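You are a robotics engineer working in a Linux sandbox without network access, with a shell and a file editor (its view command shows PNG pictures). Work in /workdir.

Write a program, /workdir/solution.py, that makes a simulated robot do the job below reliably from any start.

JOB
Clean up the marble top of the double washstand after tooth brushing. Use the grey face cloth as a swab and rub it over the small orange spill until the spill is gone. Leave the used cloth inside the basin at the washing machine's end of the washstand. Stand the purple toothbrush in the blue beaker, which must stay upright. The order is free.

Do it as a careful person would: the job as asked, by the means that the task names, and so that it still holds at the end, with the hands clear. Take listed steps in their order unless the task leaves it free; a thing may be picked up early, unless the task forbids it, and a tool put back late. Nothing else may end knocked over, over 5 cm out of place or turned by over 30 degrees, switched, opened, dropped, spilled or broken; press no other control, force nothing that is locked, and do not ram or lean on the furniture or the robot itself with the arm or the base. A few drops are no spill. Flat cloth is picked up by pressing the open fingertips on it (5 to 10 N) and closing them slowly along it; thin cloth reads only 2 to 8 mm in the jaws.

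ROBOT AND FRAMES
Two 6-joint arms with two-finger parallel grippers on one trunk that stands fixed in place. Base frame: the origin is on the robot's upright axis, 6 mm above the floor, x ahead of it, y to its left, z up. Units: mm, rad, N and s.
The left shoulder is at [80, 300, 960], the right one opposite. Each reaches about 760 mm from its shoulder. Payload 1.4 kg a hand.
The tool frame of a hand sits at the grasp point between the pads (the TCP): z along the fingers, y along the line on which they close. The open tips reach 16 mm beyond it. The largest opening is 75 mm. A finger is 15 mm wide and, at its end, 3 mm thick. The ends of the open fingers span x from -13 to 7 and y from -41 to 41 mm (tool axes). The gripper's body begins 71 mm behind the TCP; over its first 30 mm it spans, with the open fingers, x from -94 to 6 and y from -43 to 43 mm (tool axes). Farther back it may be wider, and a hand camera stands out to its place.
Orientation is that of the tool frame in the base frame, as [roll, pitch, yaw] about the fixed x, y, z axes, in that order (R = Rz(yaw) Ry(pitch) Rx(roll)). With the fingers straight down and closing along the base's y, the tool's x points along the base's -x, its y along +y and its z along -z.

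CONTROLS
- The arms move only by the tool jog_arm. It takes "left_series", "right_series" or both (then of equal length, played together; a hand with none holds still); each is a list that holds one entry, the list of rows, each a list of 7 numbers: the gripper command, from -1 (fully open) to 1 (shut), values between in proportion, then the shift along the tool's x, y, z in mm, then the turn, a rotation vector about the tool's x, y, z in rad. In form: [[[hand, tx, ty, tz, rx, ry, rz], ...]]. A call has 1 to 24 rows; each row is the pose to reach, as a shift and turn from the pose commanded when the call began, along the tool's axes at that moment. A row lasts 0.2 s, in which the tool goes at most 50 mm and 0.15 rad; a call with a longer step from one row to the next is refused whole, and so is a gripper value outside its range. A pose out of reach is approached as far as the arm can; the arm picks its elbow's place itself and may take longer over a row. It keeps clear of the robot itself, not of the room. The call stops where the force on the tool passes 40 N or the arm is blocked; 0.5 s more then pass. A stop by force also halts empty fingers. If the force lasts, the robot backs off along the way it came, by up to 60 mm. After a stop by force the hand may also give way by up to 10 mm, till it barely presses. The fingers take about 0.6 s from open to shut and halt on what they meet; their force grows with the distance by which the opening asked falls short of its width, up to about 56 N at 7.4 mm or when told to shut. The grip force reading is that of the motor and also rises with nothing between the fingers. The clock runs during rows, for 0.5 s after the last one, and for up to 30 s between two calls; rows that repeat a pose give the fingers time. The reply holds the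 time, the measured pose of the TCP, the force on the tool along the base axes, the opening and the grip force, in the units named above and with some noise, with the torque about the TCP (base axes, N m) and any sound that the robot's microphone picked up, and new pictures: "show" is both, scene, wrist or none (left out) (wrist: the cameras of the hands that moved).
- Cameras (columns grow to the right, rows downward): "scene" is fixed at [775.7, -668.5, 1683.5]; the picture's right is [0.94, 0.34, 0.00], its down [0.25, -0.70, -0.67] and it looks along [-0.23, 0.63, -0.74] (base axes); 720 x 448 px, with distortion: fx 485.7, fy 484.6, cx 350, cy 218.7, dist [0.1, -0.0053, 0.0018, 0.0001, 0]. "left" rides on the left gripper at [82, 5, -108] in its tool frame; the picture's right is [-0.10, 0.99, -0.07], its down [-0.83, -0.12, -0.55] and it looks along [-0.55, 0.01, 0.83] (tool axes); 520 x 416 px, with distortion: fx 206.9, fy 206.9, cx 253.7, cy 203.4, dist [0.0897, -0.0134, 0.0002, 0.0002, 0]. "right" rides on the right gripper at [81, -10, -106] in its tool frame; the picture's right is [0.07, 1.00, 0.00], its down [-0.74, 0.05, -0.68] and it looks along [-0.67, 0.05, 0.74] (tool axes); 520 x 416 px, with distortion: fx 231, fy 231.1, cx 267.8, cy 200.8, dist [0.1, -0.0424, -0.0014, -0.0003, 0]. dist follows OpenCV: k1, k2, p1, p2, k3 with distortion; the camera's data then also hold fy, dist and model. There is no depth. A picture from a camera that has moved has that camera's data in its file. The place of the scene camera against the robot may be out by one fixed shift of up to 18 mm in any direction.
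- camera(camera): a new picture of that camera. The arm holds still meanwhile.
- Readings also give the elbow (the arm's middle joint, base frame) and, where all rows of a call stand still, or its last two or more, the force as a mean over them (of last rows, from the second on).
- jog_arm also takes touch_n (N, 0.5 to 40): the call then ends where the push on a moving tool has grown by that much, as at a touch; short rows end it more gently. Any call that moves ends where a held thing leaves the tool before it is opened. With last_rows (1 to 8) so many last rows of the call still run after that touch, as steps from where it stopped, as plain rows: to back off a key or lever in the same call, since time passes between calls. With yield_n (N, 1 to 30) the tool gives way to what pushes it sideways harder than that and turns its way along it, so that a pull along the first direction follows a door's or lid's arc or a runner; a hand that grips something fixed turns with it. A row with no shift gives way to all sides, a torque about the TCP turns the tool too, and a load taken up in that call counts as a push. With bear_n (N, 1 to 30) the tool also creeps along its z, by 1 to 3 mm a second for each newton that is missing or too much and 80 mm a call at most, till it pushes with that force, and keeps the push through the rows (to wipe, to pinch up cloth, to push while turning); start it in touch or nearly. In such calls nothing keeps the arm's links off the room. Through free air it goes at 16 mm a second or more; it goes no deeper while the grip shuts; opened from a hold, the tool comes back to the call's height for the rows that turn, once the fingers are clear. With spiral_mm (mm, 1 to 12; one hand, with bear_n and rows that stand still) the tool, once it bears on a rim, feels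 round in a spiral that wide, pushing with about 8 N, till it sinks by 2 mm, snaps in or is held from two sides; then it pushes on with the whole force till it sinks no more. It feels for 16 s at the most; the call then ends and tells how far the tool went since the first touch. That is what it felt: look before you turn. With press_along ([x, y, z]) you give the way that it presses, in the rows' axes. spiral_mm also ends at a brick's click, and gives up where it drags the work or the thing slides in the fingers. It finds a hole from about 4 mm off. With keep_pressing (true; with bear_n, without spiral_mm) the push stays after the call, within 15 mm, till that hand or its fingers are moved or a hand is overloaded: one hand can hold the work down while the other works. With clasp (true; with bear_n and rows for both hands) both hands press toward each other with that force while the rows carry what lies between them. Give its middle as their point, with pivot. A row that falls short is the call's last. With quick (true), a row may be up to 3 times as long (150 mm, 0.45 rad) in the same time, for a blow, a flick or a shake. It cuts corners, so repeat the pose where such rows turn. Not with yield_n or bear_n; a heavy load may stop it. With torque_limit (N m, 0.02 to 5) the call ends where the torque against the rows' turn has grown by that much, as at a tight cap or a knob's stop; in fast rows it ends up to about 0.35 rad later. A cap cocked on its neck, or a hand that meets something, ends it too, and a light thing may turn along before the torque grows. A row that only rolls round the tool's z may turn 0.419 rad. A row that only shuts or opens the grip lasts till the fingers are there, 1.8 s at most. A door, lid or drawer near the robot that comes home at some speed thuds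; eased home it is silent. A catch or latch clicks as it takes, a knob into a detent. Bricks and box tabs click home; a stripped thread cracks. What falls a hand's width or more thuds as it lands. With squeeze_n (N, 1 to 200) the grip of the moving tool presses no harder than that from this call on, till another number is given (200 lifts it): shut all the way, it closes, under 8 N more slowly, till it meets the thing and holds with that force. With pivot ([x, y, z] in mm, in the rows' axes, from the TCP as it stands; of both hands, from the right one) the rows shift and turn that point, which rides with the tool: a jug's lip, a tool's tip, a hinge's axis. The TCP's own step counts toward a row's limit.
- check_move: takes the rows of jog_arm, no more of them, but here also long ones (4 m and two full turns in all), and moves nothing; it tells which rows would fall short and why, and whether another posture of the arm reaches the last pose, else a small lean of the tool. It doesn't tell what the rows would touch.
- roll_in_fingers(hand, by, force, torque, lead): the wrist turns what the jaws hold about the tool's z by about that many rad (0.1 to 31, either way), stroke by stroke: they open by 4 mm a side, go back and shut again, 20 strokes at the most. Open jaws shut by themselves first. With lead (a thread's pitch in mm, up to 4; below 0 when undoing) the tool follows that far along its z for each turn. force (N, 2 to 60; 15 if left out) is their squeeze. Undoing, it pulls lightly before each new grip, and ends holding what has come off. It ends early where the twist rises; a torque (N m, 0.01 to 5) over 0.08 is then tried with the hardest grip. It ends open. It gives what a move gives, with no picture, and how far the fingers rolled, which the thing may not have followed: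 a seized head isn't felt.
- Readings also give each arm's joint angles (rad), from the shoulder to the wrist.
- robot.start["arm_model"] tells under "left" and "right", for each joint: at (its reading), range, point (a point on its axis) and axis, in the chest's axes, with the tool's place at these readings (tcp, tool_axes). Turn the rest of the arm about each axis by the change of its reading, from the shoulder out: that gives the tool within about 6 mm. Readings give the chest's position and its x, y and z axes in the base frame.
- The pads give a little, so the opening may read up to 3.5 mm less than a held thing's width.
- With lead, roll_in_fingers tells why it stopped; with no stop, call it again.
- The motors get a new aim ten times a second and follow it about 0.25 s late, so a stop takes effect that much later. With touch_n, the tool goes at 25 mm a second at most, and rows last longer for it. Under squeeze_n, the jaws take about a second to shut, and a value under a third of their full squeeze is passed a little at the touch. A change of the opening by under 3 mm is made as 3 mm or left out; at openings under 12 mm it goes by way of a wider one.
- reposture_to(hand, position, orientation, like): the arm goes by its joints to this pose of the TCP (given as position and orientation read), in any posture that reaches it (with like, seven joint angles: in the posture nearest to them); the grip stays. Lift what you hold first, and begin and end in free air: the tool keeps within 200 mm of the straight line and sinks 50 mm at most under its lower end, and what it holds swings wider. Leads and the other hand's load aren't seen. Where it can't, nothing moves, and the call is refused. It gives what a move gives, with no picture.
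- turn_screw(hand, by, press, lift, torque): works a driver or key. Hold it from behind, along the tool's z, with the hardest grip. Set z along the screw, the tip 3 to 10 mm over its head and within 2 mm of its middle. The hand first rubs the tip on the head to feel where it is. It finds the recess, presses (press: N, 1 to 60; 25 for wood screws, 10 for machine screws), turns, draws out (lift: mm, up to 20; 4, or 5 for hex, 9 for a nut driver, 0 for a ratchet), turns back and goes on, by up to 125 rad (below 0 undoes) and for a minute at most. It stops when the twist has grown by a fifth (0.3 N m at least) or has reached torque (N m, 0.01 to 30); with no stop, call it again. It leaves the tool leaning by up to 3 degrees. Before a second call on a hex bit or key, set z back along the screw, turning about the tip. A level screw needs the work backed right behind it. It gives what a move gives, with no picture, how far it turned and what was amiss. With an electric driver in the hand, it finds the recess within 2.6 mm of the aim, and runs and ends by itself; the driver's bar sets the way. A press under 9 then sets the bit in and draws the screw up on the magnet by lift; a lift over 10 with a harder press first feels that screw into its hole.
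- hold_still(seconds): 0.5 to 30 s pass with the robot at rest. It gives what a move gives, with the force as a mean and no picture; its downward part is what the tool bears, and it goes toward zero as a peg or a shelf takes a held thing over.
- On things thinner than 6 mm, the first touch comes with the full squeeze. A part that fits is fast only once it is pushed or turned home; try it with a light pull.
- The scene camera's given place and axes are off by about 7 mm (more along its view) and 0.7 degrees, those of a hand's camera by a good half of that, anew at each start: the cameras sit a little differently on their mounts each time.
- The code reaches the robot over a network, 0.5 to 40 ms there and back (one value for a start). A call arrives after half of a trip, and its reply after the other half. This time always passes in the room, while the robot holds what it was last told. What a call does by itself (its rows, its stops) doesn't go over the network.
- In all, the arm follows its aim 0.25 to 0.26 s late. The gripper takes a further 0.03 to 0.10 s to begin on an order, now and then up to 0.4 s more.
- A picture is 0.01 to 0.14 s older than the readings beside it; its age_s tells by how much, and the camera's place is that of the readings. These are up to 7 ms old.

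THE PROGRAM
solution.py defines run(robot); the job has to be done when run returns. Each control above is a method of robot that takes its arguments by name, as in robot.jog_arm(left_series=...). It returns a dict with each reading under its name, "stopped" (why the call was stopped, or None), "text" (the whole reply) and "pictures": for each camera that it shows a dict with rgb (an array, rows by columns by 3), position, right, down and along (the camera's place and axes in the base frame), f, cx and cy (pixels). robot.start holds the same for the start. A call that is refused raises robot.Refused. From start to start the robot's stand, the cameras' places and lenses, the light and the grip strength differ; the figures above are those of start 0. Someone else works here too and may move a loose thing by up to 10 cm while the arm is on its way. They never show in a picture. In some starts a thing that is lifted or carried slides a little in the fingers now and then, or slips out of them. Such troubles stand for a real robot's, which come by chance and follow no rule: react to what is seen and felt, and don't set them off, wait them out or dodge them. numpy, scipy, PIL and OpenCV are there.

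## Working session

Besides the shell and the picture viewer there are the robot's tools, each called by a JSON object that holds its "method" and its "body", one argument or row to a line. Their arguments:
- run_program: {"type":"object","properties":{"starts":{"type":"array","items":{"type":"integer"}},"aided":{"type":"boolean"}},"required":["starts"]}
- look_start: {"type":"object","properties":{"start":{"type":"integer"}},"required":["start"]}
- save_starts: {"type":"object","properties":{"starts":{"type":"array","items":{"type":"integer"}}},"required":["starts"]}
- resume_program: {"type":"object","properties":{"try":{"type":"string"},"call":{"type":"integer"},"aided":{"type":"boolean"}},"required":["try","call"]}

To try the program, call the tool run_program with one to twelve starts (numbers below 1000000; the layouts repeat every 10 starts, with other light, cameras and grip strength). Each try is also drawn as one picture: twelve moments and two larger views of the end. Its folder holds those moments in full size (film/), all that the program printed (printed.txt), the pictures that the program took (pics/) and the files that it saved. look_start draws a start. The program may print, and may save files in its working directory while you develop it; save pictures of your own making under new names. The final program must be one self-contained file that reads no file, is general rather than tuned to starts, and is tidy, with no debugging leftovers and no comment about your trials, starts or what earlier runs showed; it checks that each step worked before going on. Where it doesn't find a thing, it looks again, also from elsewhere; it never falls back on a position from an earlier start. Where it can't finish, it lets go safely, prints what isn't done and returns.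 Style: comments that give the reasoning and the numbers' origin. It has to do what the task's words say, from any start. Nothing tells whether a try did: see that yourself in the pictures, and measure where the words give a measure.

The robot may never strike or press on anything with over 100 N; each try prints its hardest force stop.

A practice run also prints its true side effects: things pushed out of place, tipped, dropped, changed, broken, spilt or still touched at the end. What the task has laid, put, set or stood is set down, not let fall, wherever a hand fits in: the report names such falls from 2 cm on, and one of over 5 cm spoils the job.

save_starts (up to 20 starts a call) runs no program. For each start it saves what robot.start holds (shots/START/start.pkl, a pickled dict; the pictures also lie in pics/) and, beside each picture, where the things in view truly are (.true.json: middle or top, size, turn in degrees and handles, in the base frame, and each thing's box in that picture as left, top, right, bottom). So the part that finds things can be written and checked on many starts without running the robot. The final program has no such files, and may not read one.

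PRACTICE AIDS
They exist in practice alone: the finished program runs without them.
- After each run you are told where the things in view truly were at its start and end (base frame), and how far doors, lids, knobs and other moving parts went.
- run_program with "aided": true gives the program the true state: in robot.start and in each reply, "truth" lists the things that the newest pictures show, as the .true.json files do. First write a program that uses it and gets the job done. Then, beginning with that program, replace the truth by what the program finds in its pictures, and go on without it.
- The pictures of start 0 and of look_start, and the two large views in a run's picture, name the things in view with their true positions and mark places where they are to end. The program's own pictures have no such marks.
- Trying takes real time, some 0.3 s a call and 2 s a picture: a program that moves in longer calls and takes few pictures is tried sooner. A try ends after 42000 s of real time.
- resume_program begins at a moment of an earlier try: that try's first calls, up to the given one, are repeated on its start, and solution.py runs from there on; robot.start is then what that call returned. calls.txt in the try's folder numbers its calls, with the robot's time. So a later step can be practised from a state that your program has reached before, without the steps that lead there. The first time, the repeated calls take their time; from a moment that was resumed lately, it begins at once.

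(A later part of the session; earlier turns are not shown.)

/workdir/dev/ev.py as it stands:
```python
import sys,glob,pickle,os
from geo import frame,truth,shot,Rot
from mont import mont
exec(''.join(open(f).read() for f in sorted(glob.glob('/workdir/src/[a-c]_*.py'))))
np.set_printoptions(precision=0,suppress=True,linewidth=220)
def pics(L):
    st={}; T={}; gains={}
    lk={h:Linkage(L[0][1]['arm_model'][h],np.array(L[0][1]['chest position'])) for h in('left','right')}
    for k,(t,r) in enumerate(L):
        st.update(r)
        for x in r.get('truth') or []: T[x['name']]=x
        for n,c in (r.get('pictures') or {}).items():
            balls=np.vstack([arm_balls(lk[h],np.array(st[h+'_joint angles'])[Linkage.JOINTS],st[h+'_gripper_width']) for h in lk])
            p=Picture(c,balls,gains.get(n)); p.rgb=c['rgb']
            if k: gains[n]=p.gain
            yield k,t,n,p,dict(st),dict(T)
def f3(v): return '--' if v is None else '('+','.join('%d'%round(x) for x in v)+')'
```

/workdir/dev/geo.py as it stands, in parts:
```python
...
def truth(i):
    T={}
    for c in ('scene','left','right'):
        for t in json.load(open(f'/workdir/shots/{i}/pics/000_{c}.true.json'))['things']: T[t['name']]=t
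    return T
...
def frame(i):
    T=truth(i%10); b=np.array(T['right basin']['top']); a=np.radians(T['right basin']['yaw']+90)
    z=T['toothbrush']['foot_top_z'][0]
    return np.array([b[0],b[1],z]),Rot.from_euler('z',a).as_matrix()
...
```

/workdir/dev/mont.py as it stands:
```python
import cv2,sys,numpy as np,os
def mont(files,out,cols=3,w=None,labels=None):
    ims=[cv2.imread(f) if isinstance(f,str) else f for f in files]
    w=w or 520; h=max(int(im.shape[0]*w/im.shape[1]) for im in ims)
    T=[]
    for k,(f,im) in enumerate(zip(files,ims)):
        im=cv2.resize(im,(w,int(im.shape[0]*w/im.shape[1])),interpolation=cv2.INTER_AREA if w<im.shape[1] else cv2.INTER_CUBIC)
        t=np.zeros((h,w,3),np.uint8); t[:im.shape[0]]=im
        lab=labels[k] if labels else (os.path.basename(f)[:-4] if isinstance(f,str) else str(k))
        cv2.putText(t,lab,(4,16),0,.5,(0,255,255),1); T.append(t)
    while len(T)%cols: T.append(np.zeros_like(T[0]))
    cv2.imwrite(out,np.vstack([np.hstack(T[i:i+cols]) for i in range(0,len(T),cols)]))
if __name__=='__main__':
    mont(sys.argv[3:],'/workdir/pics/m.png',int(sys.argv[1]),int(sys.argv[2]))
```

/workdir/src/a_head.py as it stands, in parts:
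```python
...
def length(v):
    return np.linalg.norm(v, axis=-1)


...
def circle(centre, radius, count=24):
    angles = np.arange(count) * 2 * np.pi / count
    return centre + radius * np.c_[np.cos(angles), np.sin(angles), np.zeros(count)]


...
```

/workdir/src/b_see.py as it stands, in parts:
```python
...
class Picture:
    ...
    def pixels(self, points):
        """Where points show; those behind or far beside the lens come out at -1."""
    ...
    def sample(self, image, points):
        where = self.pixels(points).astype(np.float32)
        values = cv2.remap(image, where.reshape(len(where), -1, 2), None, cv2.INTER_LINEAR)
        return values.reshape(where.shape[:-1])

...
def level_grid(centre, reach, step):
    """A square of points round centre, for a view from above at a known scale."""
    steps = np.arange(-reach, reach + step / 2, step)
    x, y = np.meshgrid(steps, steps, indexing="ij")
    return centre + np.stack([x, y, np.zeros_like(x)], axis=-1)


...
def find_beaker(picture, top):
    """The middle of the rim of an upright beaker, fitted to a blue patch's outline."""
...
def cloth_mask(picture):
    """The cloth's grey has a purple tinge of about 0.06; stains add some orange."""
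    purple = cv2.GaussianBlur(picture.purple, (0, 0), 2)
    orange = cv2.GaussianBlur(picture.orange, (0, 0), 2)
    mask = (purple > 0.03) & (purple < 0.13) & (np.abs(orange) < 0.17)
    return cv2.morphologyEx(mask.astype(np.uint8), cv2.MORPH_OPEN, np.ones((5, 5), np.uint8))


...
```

```bash
cd /workdir && ls runs runs/007_start5 && cut -c1-220 runs/007_start5/out.txt | grep -v "brush {" | head -90
```

```text
runs:
002_start1
003_start0
004_start0
005_start0
006_start0
007_start1
007_start2
007_start3
007_start5
007_start6
007_start7
007_start8
007_start9

runs/007_start5:
calls.txt
film
film.png
log.pkl
out.txt
pics
printed.txt
solution.py
[1]  l t 1.1 p [397.7 299.6 954.3] e [-1.5 -0.5 -5.7] [ 0.   0.9 -0.1] F [-2.0, 0.4, -3.4]  w 75.0 
[2]  l t 2.7 p [ 300.5  329.  1079. ] e [ 0.5 -1.1 -1. ] [ 0.5  0.1 -0.2] F [2.1, -0.8, 4.4]  w 75.0 
[3]  r t 3.8 p [ 397.4 -300.2  953.3] e [-1.1  0.3 -6.7] [ 0.  1. -0.] F [-3.2, 0.0, -3.4]  w 75.0 
[4]  r t 5.3 p [ 303.8 -330.9 1082. ] e [ 3.8 -1.   2. ] [-0.3 -0.5 -0.2] F [2.8, 0.2, 4.0]  w 75.0 
[(0.25, 'left', 0.35, 0, 0.25)] {'left'}
[8]  l t 7.3 p [447.8 190.7 984.2] e [0.7 1.5 2.1] [-0.1 -0.7  0.5] F [-8.6, 2.0, -3.4]  w 75.0 
[(0.25, 'left', 0.35, 0, 0.25)] {'left'}
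[10]  l t 10.4 p [436.3 150.7 906. ] e [-1.8  1.1 -5.1] [0.2 0.9 0.5] F [-3.6, 3.1, -2.3]  w 41.0 
[11] settle from [-1.8  1.1 -5.1] l t 11.1 p [436.8 150.5 906.6] e [-2.6  1.6 -8.1] [0.4 1.4 0.7] F [1.3, -0.2, -0.5]  w 41.0 
[12] settle from [-1.3  0.9 -4.5] l t 11.9 p [438.3 148.9 911.1] e [-2.   0.7 -6.8] [0.3 1.4 0.3] F [7.1, -5.1, 0.3]  w 41.0 
[(0.44999999999999996, 'left', 0.15, 0, 0.25)] {'left'}
[14] settle from [-13.   52.2  15.9] l t 12.9 p [454.   97.3 907.3] e [0.7 1.3 5.4] [-0.  -0.8 -0.1] F [2.2, -1.3, 1.3]  w 41.0 
[15] settle from [ 2.7  0.6 12.1] l t 13.6 p [451.   96.2 893.8] e [0.4 0.8 4. ] [-0.2 -0.7 -0. ] F [0.0, 0.3, -0.7]  w 41.0 
[16] touch l t 14.8 p [451.1  96.3 887.1] e [0.5 0.9 5.3] [-0.  -0.6 -0. ] F [1.0, -0.5, 1.5] [1.97, -1.5, 1.3] w 41.0 
[17] touch l t 15.9 p [451.4  96.1 879. ] e [0.8 0.7 5.2] [-0.2 -0.7 -0. ] F [-0.3, -0.1, 0.9] [0.13, -0.02, 1.2] w 41.0 
[18] touch l t 17.0 p [452.8  95.1 876.3] e [ 2.2 -0.3 10.5] [-0.4 -1.2 -0. ] F [4.3, -3.2, 5.2] [5.35, -4.22, 4.85] w 40.9 
[19] touch l t 18.1 p [453.5  95.6 875.6] e [ 2.9  0.2 17.8] [ 0.3 -1.7 -0.2] F [5.4, -4.8, 8.5] [5.43, -4.86, 7.87] w 40.9 
[21] grip l t 19.7 p [458.8  94.6 875.2] e [ 8.2 -0.8 17.4] [ 0.1 -3.3 -0.4] F [-3.3, 1.1, 3.8] [-0.28, -0.45, 4.8] w 5.0 
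[22]  l t 20.7 p [452.6  95.1 911.3] e [ 1.3 -1.6  6.1] [-0.4 -1.5 -0.3] F [-4.1, 2.6, -0.4]  w 5.0 
[24]  r t 23.3 p [ 501.9  -63.9 1146. ] e [-1.6 -1.5  2.8] [ 0.3 -0.2 -0.4] F [0.8, 0.1, 0.4]  w 75.0 
[25]  l t 26.6 p [ 617.9  128.7 1033. ] e [ -1.1  -2.9 -11.8] [ 0.7  1.5 -0.8] F [-6.6, 2.2, -3.8]  w 5.0 
[27]  l t 28.6 p [ 649.9  121.6 1123.4] e [ 1. -1. -2.] [ 0.1  0.4 -0.2] F [-1.0, 1.1, 1.5]  w 5.0 
[28]  l t 29.9 p [ 714.2  101.8 1102.1] e [-3.8  0.  -0.3] [ 0.2  0.6 -0. ] F [-10.7, 3.5, -0.9]  w 5.0 
[29] settle from [-3.8  0.  -0.3] l t 30.6 p [ 717.4  101.7 1103.6] e [-3.3 -0.   0.9] [ 0.1  0.5 -0. ] F [-4.5, 0.7, 1.3]  w 5.0 
[33]  l t 31.9 p [ 724.9   98.7 1063.3] e [-1.5 -0.5  7.9] [-0.2 -0.4  0. ] F [-2.0, 0.5, 1.8]  w 5.0 
[34]  l t 33.2 p [ 749.7   90.8 1002.1] e [-2.6 -0.6  8.7] [-0.3 -1.  -0.1] F [-10.9, 2.6, 0.2]  w 5.0 
[35] settle from [-2.6 -0.6  8.7] l t 34.1 p [ 752.    90.6 1002.1] e [-2.1 -1.3 14.9] [-0.5 -1.5 -0.1] F [-7.8, 1.5, 0.1]  w 5.0 
[36]  l t 34.8 p [ 752.2   88.8 1004.2] e [ 0.2 -1.8 -0.9] [-0.3 -1.  -0.2] F [0.2, -0.2, -3.8]  w 5.0 
[37] grip l t 36.4 p [751.9  89.3 997.9] e [-0.1 -1.3 -7.2] [ 0.1  0.4 -0.2] F [-0.2, -0.5, -1.5] [0.81, -0.37, -1.42] w 33.9 
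[38]  l t 37.3 p [ 744.5   92.3 1034.3] e [ 2.  -1.2 -4.9] [ 0.  -0.1 -0.2] F [8.3, -2.5, -1.3]  w 33.9 
[39]  l t 38.4 p [ 677.4  112.8 1055.5] e [ 1.7 -0.7 -7.7] [ 0.3  1.  -0.2] F [8.5, -2.7, -1.5]  w 33.9 
[40]  r t 40.9 p [ 302.9 -330.8 1080. ] e [ 2.9 -0.9  0. ] [-0.1 -0.1 -0.1] F [3.5, 1.0, 3.9]  w 75.0 
[41]  l t 42.9 p [ 600.4  137.1 1075.3] e [-1.3  0.3  2. ] [-0.2 -0.3 -0.2] F [-11.6, 3.1, -6.3]  w 74.6 
[44]  l t 45.6 p [ 302.   330.5 1079.7] e [ 2.   0.4 -0.3] [ 0.2 -0.5  0.1] F [2.5, -0.8, 3.2]  w 74.6 
[45]  r t 48.8 p [479.   40.6 973.4] e [ 0.5 -3.8  1.3] [ 0.  -0.1 -0.5] F [-8.5, -6.9, -4.0]  w 75.0 
[47]  r t 51.4 p [ 551.6 -280.8  986.4] e [-0.3  0.4  3.3] [ 0.1 -0.6  0.2] F [7.4, 0.3, 2.5]  w 75.0 
[49]  r t 52.6 p [ 451.4 -276.2  992.6] e [ 1.5 -1.1 -3.1] [0.  0.3 0. ] F [9.8, 0.0, 3.0]  w 75.0 
[51]  r t 53.7 p [ 444.4 -274.9  927.6] e [1.4 0.2 7.6] [ 0.1 -0.8  0.3] F [4.5, -0.1, 1.7]  w 75.0 
[53] touch r t 54.9 p [ 443.7 -275.4  917.8] e [ 0.7 -0.3  5.8] [ 0.1 -0.5  0.3] F [-0.1, 0.3, 1.4] [0.61, 0.11, 2.03] w 75.0 
[54] touch r t 56.0 p [ 444.1 -275.   910.1] e [1.1 0.1 6.1] [ 0.1 -0.5  0.3] F [0.4, -0.8, 1.6] [-0.14, 0.23, 1.73] w 75.0 
[55] touch r t 57.1 p [ 444.7 -275.4  902.2] e [ 1.7 -0.3  6.2] [ 0.1 -0.6  0.3] F [-0.9, 0.2, 0.8] [-0.09, -0.29, 2.28] w 75.0 
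[56] touch r t 58.2 p [ 444.4 -275.2  893.9] e [ 1.4 -0.1  5.9] [ 0.1 -0.5  0.3] F [0.1, 0.5, 1.8] [0.03, -0.46, 1.82] w 75.0 
[57] touch r t 59.4 p [ 444.8 -275.4  886.5] e [ 1.8 -0.3  6.5] [ 0.1 -0.6  0.3] F [-0.2, -0.6, 1.3] [0.01, 0.05, 1.87] w 75.0 
[58] touch r t 60.5 p [ 443.7 -275.5  878.3] e [ 0.7 -0.4  6.3] [-0.  -0.2  0.3] F [-0.8, -0.8, 2.8] [0.4, -0.23, 2.42] w 75.0 
[59] touch r t 61.6 p [ 440.  -275.7  874.6] e [-3.  -0.6 10.6] [-0.   0.5  0.1] F [0.7, -0.8, 5.3] [0.38, -0.12, 5.1] w 75.0 
[60] touch r t 62.8 p [ 440.3 -276.   874. ] e [-2.7 -0.9 18. ] [-0.   0.4  0.1] F [4.6, 0.0, 10.0] [4.59, 0.45, 9.6] w 75.0 
[61]  r t 63.9 p [ 440.1 -275.9  873.2] e [-2.9 -0.8 23.2] [ 0.   0.1 -0.1] F [3.5, -0.1, 10.6] [4.27, 0.03, 11.43] w 74.9 
[62] grip r t 77.2 p [ 437.4 -274.5  872.9] e [-5.6  0.6 22.9] [ 0.6  0.3 -0.1] F [-0.1, -1.0, 9.6] [-0.76, 0.01, 9.3] w 2.1 
   cloth [ 3.6  1.5 -5.9] [[-29.0, 58.0, -22.0], [-52.0, -42.0, -41.0], [58.0, -34.0, 9.0], [65.0, 42.0, 5.0]] 0.42
[63]  r t 78.1 p [ 434.2 -274.   889.8] e [-3.2  0.5 -8.1] [ 0.5  1.5 -0.1] F [-1.2, -0.8, -2.6]  w 2.1 
[64]  r t 79.5 p [ 446.  -274.8 1001.9] e [-0.   0.3 -2.1] [ 0.4  0.7 -0.3] F [-0.4, 0.7, -0.3]  w 2.1 
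   cloth [ 12.   -0.2 -20.9] [[-6.0, 17.0, -88.0], [-31.0, -37.0, -78.0], [80.0, -8.0, -4.0], [74.0, 19.0, 4.0]] 0.25
[66]  l t 81.0 p [ 309.5  178.5 1132.6] e [-2.7  0.8 -1. ] [-0.   0.5  0.1] F [-3.7, 3.4, -6.2]  w 74.6 
lean 0.48
[69]  l t 82.6 p [ 300.   331.  1082.1] e [0.  0.9 2.1] [ 0.5 -0.9 -0.1] F [-0.2, -0.1, -0.7]  w 74.6 
[70]  r t 86.7 p [515.3  67.  996.5] e [ 0.5 -3.4  4.4] [ 0.6 -0.6 -1. ] F [-7.7, -8.4, -3.0]  w 2.1 
[71]  r t 88.5 p [516.4  69.6 909.1] e [ 1.6 -0.8  7. ] [ 0.6 -0.9 -0.5] F [-11.1, -11.1, -2.7]  w 2.1 
[72] touch r t 89.6 p [516.6  71.3 904.9] e [ 1.8  0.9 10.8] [ 0.8 -1.1 -0.4] F [0.6, 1.2, 2.0] [0.68, 0.59, 2.35] w 2.1 
[73] touch r t 90.7 p [516.7  71.  896.1] e [ 1.9  0.6 10. ] [ 0.7 -0.9 -0.4] F [-1.0, 0.3, 1.5] [-0.93, -0.58, 1.52] w 2.1 
[74] touch r t 91.8 p [517.5  72.2 890.7] e [ 2.7  1.8 12.6] [ 0.9 -1.2 -0.4] F [0.2, 0.7, 3.0] [0.11, 0.42, 2.45] w 2.1 
[75] touch r t 93.0 p [519.3  74.1 886.6] e [ 4.5  3.7 16.5] [ 1.4 -1.8 -0.4] F [2.2, 2.2, 3.9] [1.96, 2.29, 4.45] w 2.1 
[76] touch r t 94.1 p [523.3  76.5 886. ] e [ 8.5  6.1 23.9] [ 2.1 -2.9 -0.7] F [4.8, 4.4, 6.2] [4.81, 4.88, 6.61] w 2.1 
   cloth [  1.7  -1.5 -16. ] [[-25.0, -60.0, -26.0], [70.0, -32.0, -27.0], [-20.0, 66.0, -25.0], [-41.0, 50.0, -26.0]] 0.35
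[77]  r t 95.4 p [529.2  80.3 885.4] e [14.4  9.9 38.3] [ 3.3 -4.8 -0.9] F [4.0, 4.7, 8.1] [3.75, 4.5, 8.37] w 2.1 
[78] wipe r t 100.8 p [530.9  73.7 885.2] e [16.1  3.3 38.1] [ 3.1 -4.8 -0.9] F [-5.8, -7.2, 2.9]  w 2.1 
   cloth [  6.1  -0.7 -16.2] [[-17.0, -65.0, -25.0], [74.0, -19.0, -25.0], [-18.0, 64.0, -26.0], [-37.0, 50.0, -26.0]] 0.39
[79]  r t 102.3 p [516.2  66.8 977.8] e [  1.4  -3.6 -14.3] [-1.2  1.  -0.5] F [-0.4, -0.9, -3.0]  w 2.1 
[80]  r t 104.5 p [ 628.9 -162.1  998.1] e [-1.7  2.3  6. ] [-0.1 -0.7  0.6] F [-8.8, -3.5, -3.6]  w 2.1 
[82]  r t 106.7 p [514.6  67.7 994.2] e [-0.2 -2.7  2.1] [ 0.4 -0.1 -0.5] F [-8.8, -8.8, -4.6]  w 2.1 
[83]  r t 108.4 p [516.   70.3 909. ] e [ 1.2 -0.1  6.9] [ 0.6 -0.6 -0.3] F [-10.7, -8.7, -1.9]  w 2.1 
[84] touch r t 109.5 p [516.4  71.8 902.5] e [1.6 1.4 8.4] [ 0.6 -0.6 -0.2] F [-0.9, 0.7, 0.9] [1.89, 2.16, 2.02] w 2.1 
[85] touch r t 110.7 p [516.1  71.5 894. ] e [1.3 1.1 7.9] [ 0.5 -0.6 -0.2] F [0.6, 0.7, 1.2] [0.39, 0.41, 1.67] w 2.1 
[86] touch r t 111.8 p [517.   72.3 888.9] e [ 2.2  1.9 10.8] [ 0.7 -0.8 -0.2] F [1.0, 0.7, 2.6] [1.98, 1.88, 2.54] w 2.1 
[87] touch r t 112.9 p [519.6  74.6 887.6] e [ 4.8  4.2 17.5] [ 1.4 -1.5 -0.2] F [3.0, 3.9, 3.1] [2.51, 2.46, 4.45] w 2.1 
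   cloth [ -1.6  -2.6 -17.6] [[-38.0, -31.0, -29.0], [53.0, -49.0, -29.0], [-23.0, 66.0, -27.0], [-54.0, 24.0, -29.0]] 0.32
[88]  r t 114.2 p [526.4  78.8 886.8] e [11.6  8.4 31.7] [ 2.7 -3.8 -0.5] F [3.0, 2.5, 8.3] [3.72, 4.15, 7.08] w 2.1 
[89] wipe r t 119.6 p [528.9  70.5 886.1] e [14.1  0.1 31. ] [ 2.2 -3.8 -1. ] F [-6.6, -8.5, 3.8]  w 2.1 
   cloth [  3.1  -0.5 -17.1] [[-34.0, -26.0, -27.0], [67.0, -30.0, -26.0], [-20.0, 66.0, -27.0], [-49.0, 30.0, -27.0]] 0.37
[90]  r t 120.9 p [516.2  67.3 980.2] e [  1.4  -3.1 -11.9] [-1.   1.  -0.3] F [4.6, 4.3, -0.1]  w 2.1 
[91]  r t 123.0 p [ 629.6 -163.2  997.9] e [-1.   1.2  5.8] [-0.1 -0.7  0.6] F [0.8, 1.1, 1.5]  w 2.1 
[93]  r t 125.3 p [514.7  69.  995.1] e [-0.1 -1.4  3. ] [ 0.3 -0.  -0.3] F [4.2, 4.1, 1.1]  w 2.1 
[94]  r t 127.0 p [515.2  71.6 907.5] e [0.4 1.2 5.4] [ 0.5 -0.8 -0.1] F [-8.1, -6.7, -1.1]  w 2.1 
[95] touch r t 128.1 p [515.7  72.2 902.8] e [0.9 1.8 8.7] [ 0.6 -0.8 -0.2] F [0.3, 1.2, 2.8] [1.91, 2.73, 2.51] w 2.1 
[96] touch r t 129.3 p [515.9  72.8 895. ] e [1.1 2.4 8.9] [ 0.7 -1.  -0.2] F [1.1, 0.6, 1.5] [1.93, 2.41, 1.79] w 2.1 
[97] touch r t 130.4 p [517.4  74.  889.3] e [ 2.6  3.6 11.2] [ 1.  -1.3 -0.2] F [2.6, 2.6, 2.2] [2.15, 2.33, 2.74] w 2.1 
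[98] touch r t 131.5 p [519.4  75.9 887.9] e [ 4.6  5.5 17.8] [ 1.5 -2.1 -0.2] F [2.8, 3.9, 5.2] [3.71, 4.49, 4.81] w 2.1 
   cloth [ -1.4  -0.9 -18.9] [[-37.0, -23.0, -29.0], [53.0, -47.0, -29.0], [-21.0, 68.0, -24.0], [-52.0, 32.0, -29.0]] 0.32
[99]  r t 132.8 p [525.8  79.8 886.9] e [11.   9.4 31.8] [ 2.7 -4.2 -0.6] F [3.2, 3.6, 7.1] [3.65, 4.05, 6.79] w 2.1 
[100] wipe r t 138.2 p [529.   70.2 886.3] e [14.2 -0.2 31.2] [ 2.2 -4.  -0.9] F [-7.3, -8.5, 3.7]  w 2.1 
   cloth [  4.    0.8 -16.3] [[-28.0, -27.0, -27.0], [70.0, -17.0, -27.0], [-16.0, 68.0, -20.0], [-47.0, 35.0, -27.0]] 0.33
```

```bash
cd /workdir/dev && cat > t7.py <<'EOF'
from ev import *
L=pickle.load(open('/workdir/runs/007_start%s/log.pkl'%sys.argv[1],'rb'))
ims=[];lab=[]
for k,t,n,p,st,T in pics(L):
    if t in sys.argv[2:]: ims.append(p.rgb[...,::-1].copy()); lab.append(f'{k} {t} {n}')
mont(ims[:16],'/workdir/pics/m.png',4,420,lab)
EOF
python3 t7.py 5 park brushview hover touch held beakerview over stood spillview basinview clothview
```

```text
(no output)
```

View /workdir/pics/m.png

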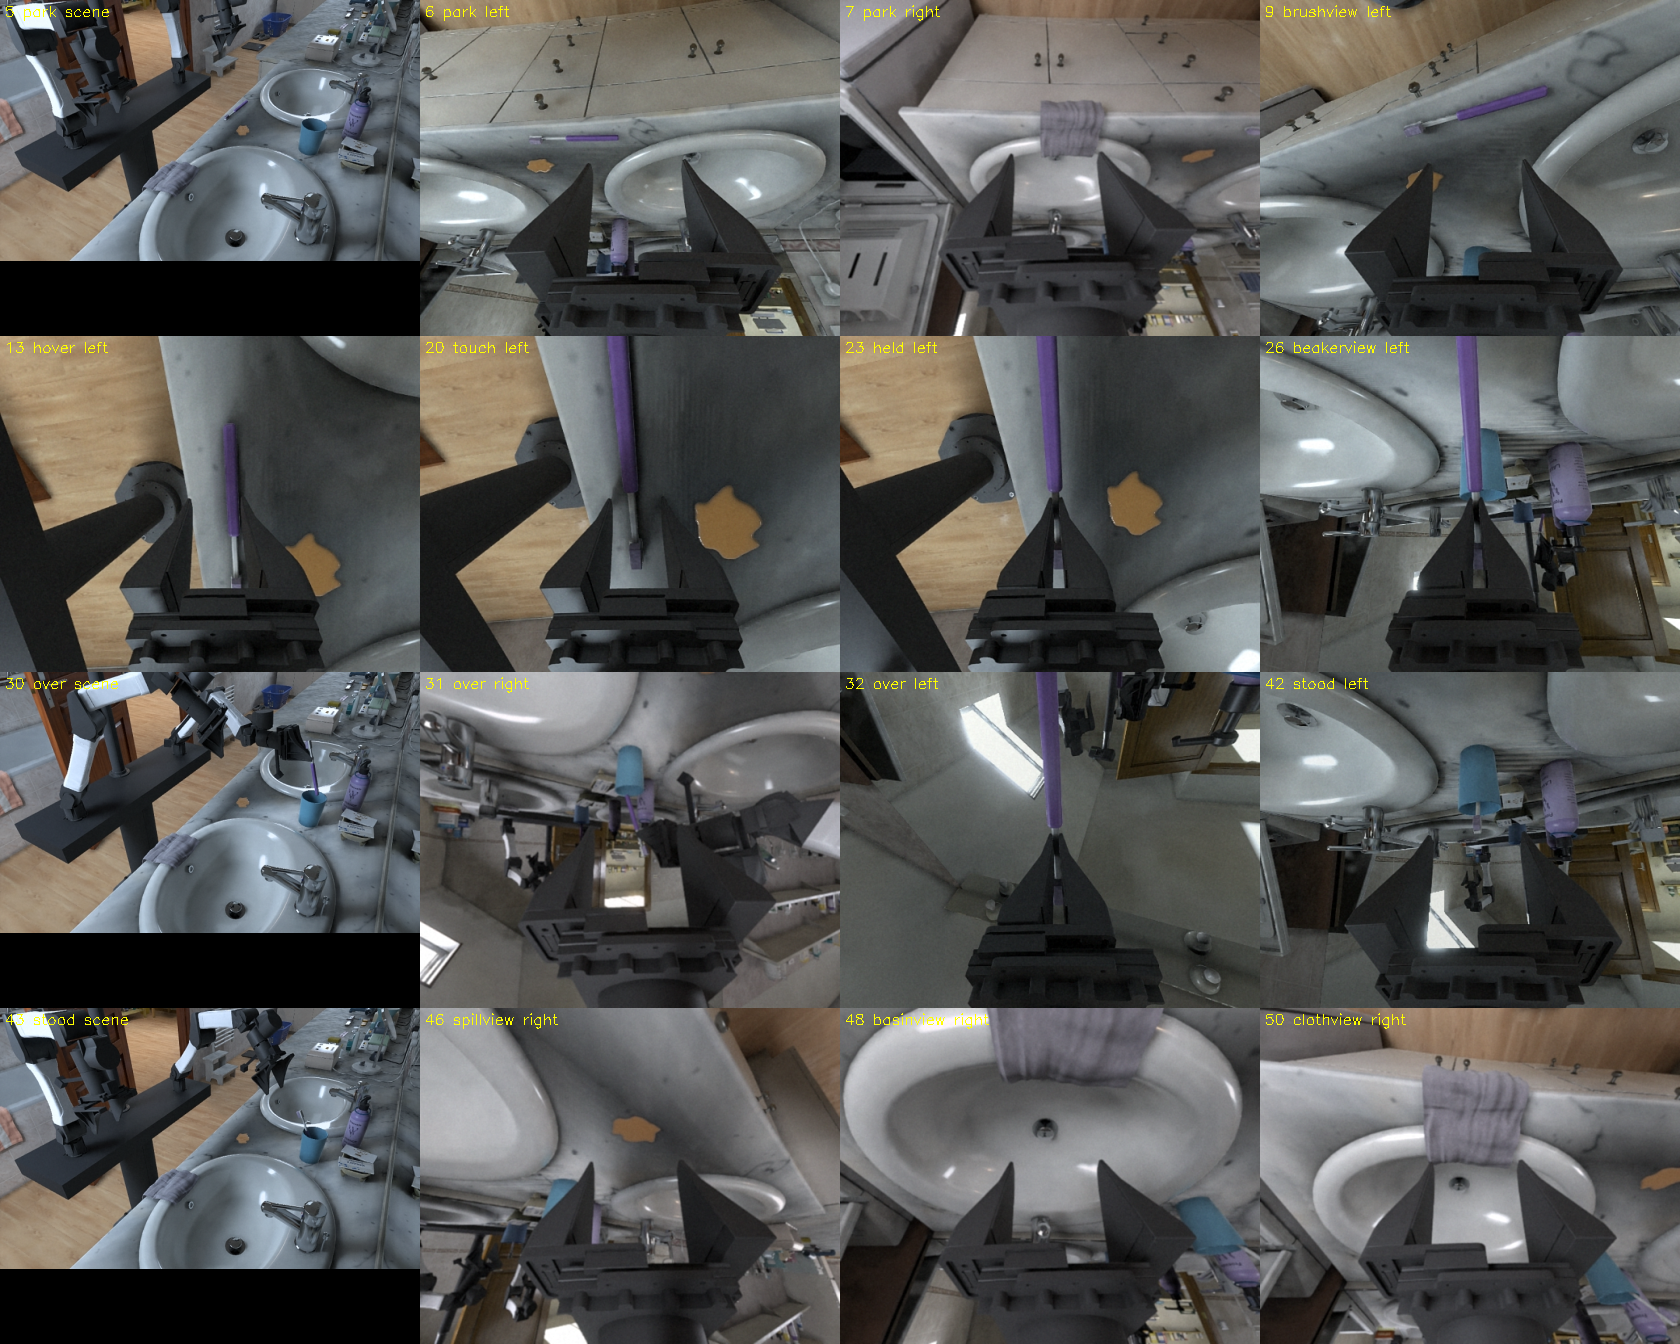

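```bash
cd /workdir/dev && time python3 t6.py
```

```text
1 spill s(2,2) l(49,-16) r-- spillv.r(11,2)
brush s(-1,9)0 l(28,-6)5 r-- brushv.l(6,-6)5 hover.l(-5,-4)4 touch.l(-6,-1)4
beaker s(-5,4,-1) l-- r(-22,-5,-3) beaker.l-- over.s(-5,4,0) over.r(-2,-4,12) stood.l(7,-4,17) stood.s(-4,0,-4)
cloth s(426,595) r(-6,-7) clothv.r(6,-3) clothh.r(0,0)
drain s(-5,14) r-- basinv.r(1,-4) clothv.r(1,2)
held over.s(2,0,1) over.r(0,0,1)
2 spill s(1,6) l-- r(6,-13) spillv.r(6,0)
brush s(0,15)0 l(14,-11)0 r-- brushv.l(-3,-14)0 hover.l-- touch.l--
beaker s(-3,8,3) l-- r-- beaker.l-- over.s(-3,11,-1) over.r(-9,-5,8) stood.l(-8,-9,25) stood.s(-4,7,3)
cloth s(8,16) r(-9,-2) clothv.r(4,-1) clothh.r(2,1)
drain s(-3,10) r-- basinv.r(-3,-2) clothv.r(-9,-5)
held over.s(1,2,2) over.r(1,-4,-2)
3 spill s(-22,32) l(47,6) r(-7,-12) spillv.r(10,-11)
brush s(-31,46)0 l(34,8)1 r-- brushv.r(6,-8)0 hover.r(-2,-9)0 touch.r(-1,-7)0
beaker s(-22,15,16) l(14,38,21) r-- beaker.r-- over.s(-22,16,15) over.l(5,-1,43) stood.r(-18,-16,-16) stood.s(-22,21,12)
cloth s(476,617) r(-13,-2) clothv.r(-2,1) clothh.r(1,2)
drain s(-18,21) r-- basinv.r(-15,3) clothv.r(-18,3)
held over.s(1,1,1) over.l(0,3,-6)
5 spill s(-6,27) l(54,-15) r(81,18) spillv.r(29,31)
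brush s(-18,37)1 l(32,-2)1 r-- brushv.l(10,-6)1 hover.l(12,-63)0 touch.l(13,-61)0
beaker s(-3,10,14) l-- r-- beaker.l-- over.s(-3,10,14) over.r(13,16,41) stood.l(10,-5,31) stood.s(-2,7,15)
cloth s(413,561) r(31,-4) clothv.r(18,3) clothh.r(7,3)
drain s(-4,11) r-- basinv.r(41,-1) clothv.r(26,-7)
held over.s(0,0,1) over.r(2,-3,0)
6 spill s(13,-6) l-- r(7,3) spillv.r(5,1)
brush s(3,-1)0 l-- r-- brushv.r(-8,2)-1 hover.r(-17,-90)0 touch.r--
beaker s(3,0,6) l(4,10,1) r(-14,-2,4) beaker.r-- over.s(3,-2,4) over.l(-17,4,-17) stood.r(-12,3,1) stood.s(3,-1,5)
cloth s(472,516) r(10,4) clothv.r(5,-2) clothh.r(3,-1)
drain s(5,-1) r(-19,14) basinv.r(-4,8) clothv.r(-1,5)
held over.s(0,0,0) over.l(5,5,2)
7 spill s(-9,-17) l(-37,6) r(-66,-47) spillv.r(-8,-31)
brush s(-19,-9)0 l(-36,0)-1 r-- brushv.l(-14,2)-1 hover.l-- touch.l--
beaker s(-12,0,14) l-- r-- beaker.l-- over.s(-12,-1,13) over.r(-22,-23,-31) stood.l(-12,6,-14) stood.s(-12,-2,12)
cloth s(-13,-27) r(-47,-3) clothv.r(-9,-8) clothh.r(-7,-3)
drain s(-17,-13) r-- basinv.r(-38,-4) clothv.r--
held over.s(5,0,-1) over.r(2,0,4)
8 spill s-- l(-24,8) r(-9,-25) spillv.r(15,15)
brush s(-10,27)0 l(-22,10)-1 r-- brushv.l(-10,10)-1 hover.l(5,9)-1 touch.l(7,9)-1
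beaker s(-13,8,14) l-- r(-18,-7,-1) beaker.l-- over.s(-13,9,14) over.r(3,2,26) stood.l(-17,13,-7) stood.s(-8,5,8)
cloth s(153,-528) r(1,-7) clothv.r(8,-2) clothh.r(2,2)
drain s-- r-- basinv.r(14,-1) clothv.r(8,2)
held over.s(3,2,0) over.r(-3,1,-5)
9 spill s(6,-1) l(9,-2) r(-14,-27) spillv.r(9,-7)
brush s(2,3)0 l(2,5)-1 r-- brushv.l(1,2)-1 hover.l(-6,-60)-1 touch.l(-4,-59)-1
beaker s(-2,-3,4) l-- r-- beaker.l-- over.s(-2,-1,3) over.r(-12,-11,-3) stood.l(-3,5,12) stood.s(-2,-1,3)
cloth s(-1,7) r(-2,0) clothv.r(7,3) clothh.r(10,3)
drain s(-4,2) r-- basinv.r(-13,-1) clothv.r--
held over.s(3,1,0) over.r(1,-2,0)
real	0m8.768s
user	0m10.490s
sys	0m0.447s
```

```bash
cd /workdir/dev && cat ../runs/007_start5/printed.txt | head -30; python3 -c "
from geo import *
T=truth(5)
for k,v in T.items(): print(k,{a:b for a,b in v.items() if a not in ('name','box')})
for i in range(10):
    o,R=frame(i); T=truth(i); print(i,o,np.degrees(np.arctan2(R[1,0],R[0,0])).round(1),[ (k,(R.T@(np.array(v.get('centre',v.get('top')))-o)).round().tolist()[:2]) for k,v in T.items() if k in ('toothbrush','rinsing beaker','grey face cloth')], T['toothbrush']['yaw'])
"
```

```text
grey face cloth {'centre': [451.0, -275.0, 861.0], 'corners': [[517.0, -337.0, 869.0], [515.0, -208.0, 870.0], [406.0, -210.0, 850.0], [405.0, -341.0, 822.0]], 'top_z': 879.0, 'own_corners': [[410.0, -211.0, 822.0], [405.0, -341.0, 822.0], [517.0, -337.0, 869.0], [515.0, -208.0, 870.0]], 'lies_open': 0.75}
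right basin {'top': [663.0, -277.0, 737.0], 'size': [240.0, 160.0], 'yaw': -89.0}
toothbrush {'centre': [441.0, 191.0, 866.0], 'size': [182.0, 12.0, 16.0], 'yaw': -94.0, 'tilt': 0, 'foot_top_z': [858.0, 874.0]}
rinsing beaker {'centre': [777.0, 84.0, 911.0], 'size': [80.0, 78.0, 105.0], 'yaw': -101.0, 'tilt': 0, 'foot_top_z': [858.0, 963.0]}
top vanity drawer {'centre': [600.0, 102.0, 744.0], 'handles': [[408.0, 100.0, 759.0]], 'moves': 'slides', 'axis': [-1.0, -0.01, 0.0], 'now': 0.0, 'shut_open': [0.0, 336.0]}
right basin stopper {'centre': [683.0, -277.0, 749.0], 'moves': 'slides', 'axis': [0.0, 0.0, 1.0], 'now': 15.0, 'shut_open': [0.0, 15.0]}
left basin stopper {'centre': [677.0, 493.0, 749.0], 'moves': 'slides', 'axis': [0.0, 0.0, 1.0], 'now': 15.0, 'shut_open': [0.0, 15.0]}
second vanity drawer {'centre': [590.0, 102.0, 561.0], 'handles': [[406.0, 100.0, 586.0]], 'moves': 'slides', 'axis': [-1.0, -0.01, 0.0], 'now': 0.0, 'shut_open': [0.0, 336.0]}
right basin tap lever {'centre': [815.0, -297.0, 999.0], 'handles': [[798.0, -304.0, 1000.0]], 'moves': 'turns', 'axis': [-0.38, 0.92, 0.0], 'pivot': [867.0, -275.0, 997.0], 'now': -0.0, 'shut_open': [0.0, 28.0]}
0 [ 654. -308.  859.] 3.0 [('grey face cloth', [-213.0, 4.0]), ('toothbrush', [-218.0, 494.0]), ('rinsing beaker', [105.0, 386.0])] -89.0
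1 [ 589. -229.  874.] 4.0 [('grey face cloth', [-212.0, 2.0]), ('toothbrush', [-218.0, 473.0]), ('rinsing beaker', [108.0, 375.0])] -79.0
2 [ 642. -375.  860.] -2.0 [('grey face cloth', [-213.0, 3.0]), ('toothbrush', [-223.0, 471.0]), ('rinsing beaker', [100.0, 360.0])] -87.0
3 [ 600. -496.  874.] -4.0 [('grey face cloth', [-213.0, 4.0]), ('toothbrush', [-209.0, 512.0]), ('rinsing beaker', [97.0, 385.0])] -85.0
4 [ 590. -243.  870.] 2.0 [('grey face cloth', [-212.0, 3.0]), ('toothbrush', [-221.0, 489.0]), ('rinsing beaker', [102.0, 397.0])] -90.0
5 [ 663. -277.  858.] 1.0 [('grey face cloth', [-212.0, 6.0]), ('toothbrush', [-214.0, 472.0]), ('rinsing beaker', [120.0, 359.0])] -94.0
6 [ 593. -584.  874.] 0.0 [('grey face cloth', [-207.0, -3.0]), ('toothbrush', [-208.0, 513.0]), ('rinsing beaker', [112.0, 395.0])] -90.0
7 [ 661. -248.  858.] -6.0 [('grey face cloth', [-213.0, 4.0]), ('toothbrush', [-201.0, 502.0]), ('rinsing beaker', [95.0, 377.0])] -81.0
8 [ 663. -246.  857.] 6.0 [('grey face cloth', [-212.0, 2.0]), ('toothbrush', [-227.0, 495.0]), ('rinsing beaker', [91.0, 395.0])] -84.0
9 [ 657. -296.  869.] 2.0 [('grey face cloth', [-221.0, 68.0]), ('toothbrush', [-217.0, 510.0]), ('rinsing beaker', [129.0, 375.0])] -90.0
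```

```bash
cd /workdir/dev && cat > t8.py <<'EOF'
from ev import *
ims=[];lab=[];ims2=[];lab2=[]
for f in sorted(glob.glob('/workdir/runs/007_*/log.pkl')):
    L=pickle.load(open(f,'rb')); i=int(f.split('start')[1].split('/')[0]); o,R=frame(i); top=o[2]
    for k,t,n,p,st,T in pics(L):
        if t=='stood':
            c=find_beaker(p,top); u,v=p.pixels(c).astype(int); im=p.rgb[max(v-55,0):v+55,u-55:u+55,::-1].copy()
            g=level_grid(c,36,1.5); g=g[length(g-c)<36]; pu=p.sample(p.purple,g)
            ims.append(im); lab.append(f'{i}{n[0]} {(pu>.13).sum()*2.25:.0f} {pu.max():.2f}')
        if t=='clothheld':
            m=cloth_mask(p); im=p.rgb[...,::-1].copy(); im[cv2.morphologyEx(m,cv2.MORPH_GRADIENT,np.ones((3,3)))>0]=(0,255,0)
            P=Pose(np.array(st['right_position']),Rot.from_euler('xyz',st['right_orientation']).as_matrix())
            g=level_grid(P.p+P.R@TIP-15*UP,20,2); fr=p.sample(m.astype(np.float32),g).mean()
            for q in p.pixels(g[::10,::10]).reshape(-1,2): cv2.circle(im,tuple(map(int,q)),3,(0,0,255),-1)
            ims2.append(im); lab2.append(f"{i} w{st['right_gripper_width']} {fr:.2f}")
mont(ims,'/workdir/pics/m.png',8,200,lab); mont(ims2,'/workdir/pics/m2.png',6,270,lab2)
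EOF
python3 t8.py
```

```text
(no output)
```

View /workdir/pics/m.png

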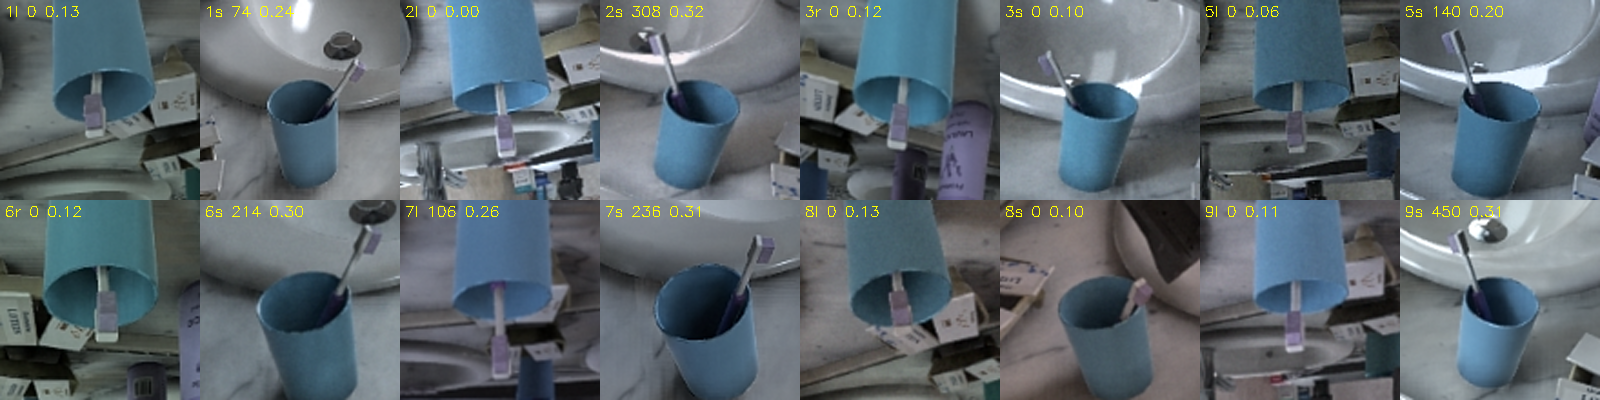

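View /workdir/pics/m2.png

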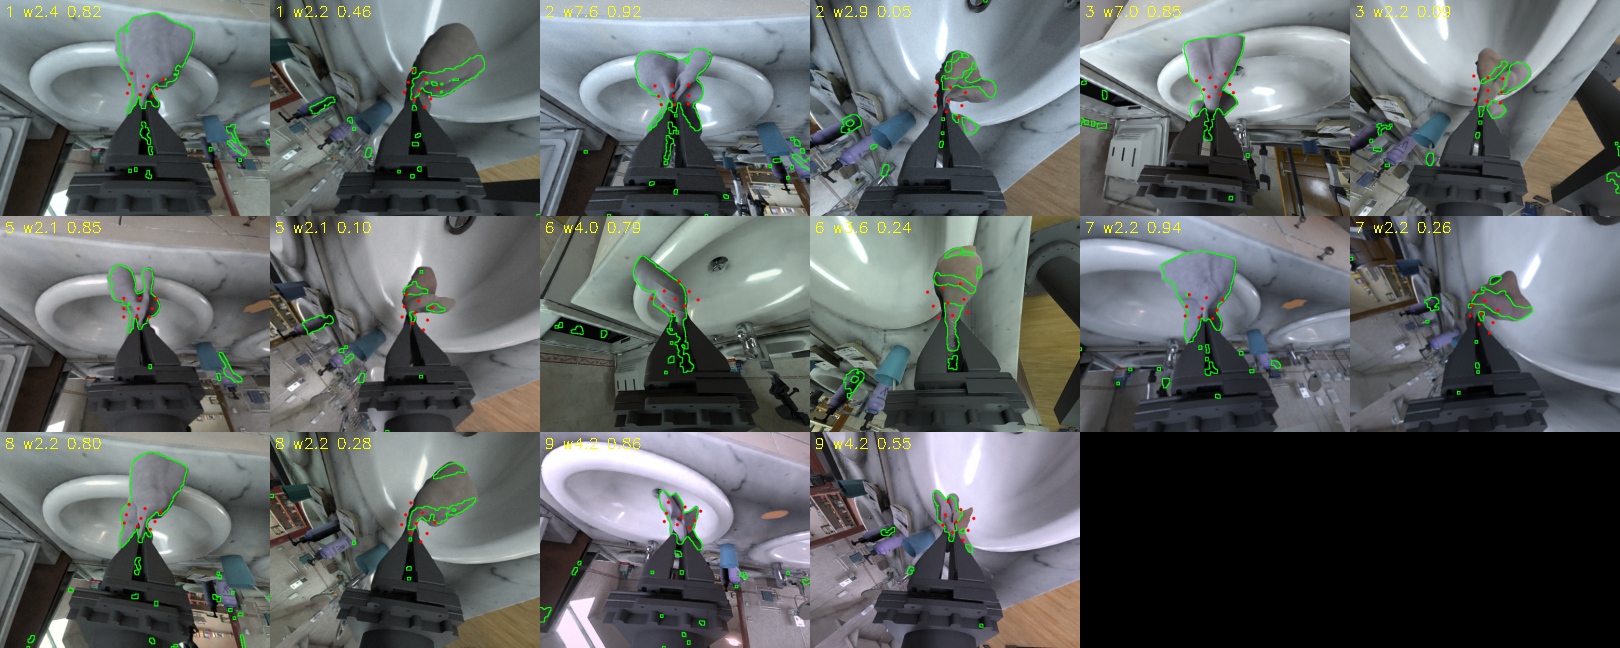

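```bash
cd /workdir/dev && cat > t8.py <<'EOF'
from ev import *
ims=[];lab=[]
for f in sorted(glob.glob('/workdir/runs/007_*/log.pkl')):
    L=pickle.load(open(f,'rb')); i=int(f.split('start')[1].split('/')[0]); o,R=frame(i); top=o[2]; s=''
    for k,t,n,p,st,T in pics(L):
        if t in('stood','park','wiped'):
            c=find_beaker(p,top)
            if c is None: continue
            g=level_grid(c,30,1.5); g=g[length(g-c)<30]; b=p.sample(-p.orange-2*np.maximum(p.purple,0),g)
            s+=f' {t}.{n[0]} {(b<.5*np.percentile(b,75)).mean():.2f}'
        if t=='laid' and n=='right':
            pu=cv2.GaussianBlur(p.purple,(0,0),2); og=cv2.GaussianBlur(p.orange,(0,0),2)
            ims+=[p.rgb[...,::-1].copy(),cv2.applyColorMap(np.clip(128+pu*1280,0,255).astype(np.uint8),cv2.COLORMAP_JET),cv2.applyColorMap(np.clip(128+og*400,0,255).astype(np.uint8),cv2.COLORMAP_JET)]; lab+=[str(i),'p .1','o .32']
    print(i,s)
mont(ims,'/workdir/pics/m.png',6,260,lab)
EOF
python3 t8.py
```

```text
1  park.s 0.00 park.r 0.00 stood.l 0.32 stood.s 0.02 wiped.l 0.71 wiped.s 0.02 wiped.s 0.02 wiped.s 0.02 wiped.s 0.02 wiped.s 0.02 wiped.l 0.71
2  park.s 0.00 stood.l 0.18 stood.s 0.12 wiped.s 0.12 wiped.s 0.13 wiped.s 0.12 wiped.s 0.12 wiped.s 0.11
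3  park.s 0.00 park.l 0.10 stood.r 0.22 stood.s 0.01 wiped.l 0.07 wiped.s 0.01 wiped.s 0.01 wiped.s 0.01 wiped.s 0.01 wiped.s 0.01 wiped.l 0.10
5  park.s 0.00 stood.l 0.20 stood.s 0.09 wiped.s 0.09 wiped.s 0.08 wiped.s 0.10 wiped.s 0.09 wiped.s 0.10
6  park.s 0.00 park.l 0.00 park.r 0.00 stood.r 0.27 stood.s 0.05 wiped.l 0.11 wiped.s 0.05 wiped.s 0.05 wiped.s 0.06 wiped.s 0.05 wiped.s 0.05 wiped.l 0.12
7  park.s 0.00 stood.l 0.19 stood.s 0.04 wiped.l 0.16 wiped.s 0.04 wiped.s 0.04 wiped.s 0.04 wiped.s 0.04 wiped.s 0.04 wiped.l 0.20
8  park.s 0.00 park.r 0.00 stood.l 0.31 stood.s 0.07 wiped.l 0.72 wiped.s 0.07 wiped.s 0.08 wiped.s 0.08 wiped.s 0.08 wiped.s 0.08 wiped.l 0.71
9  park.s 0.00 stood.l 0.19 stood.s 0.14 wiped.s 0.14 wiped.s 0.13 wiped.s 0.13 wiped.s 0.14 wiped.s 0.14
```

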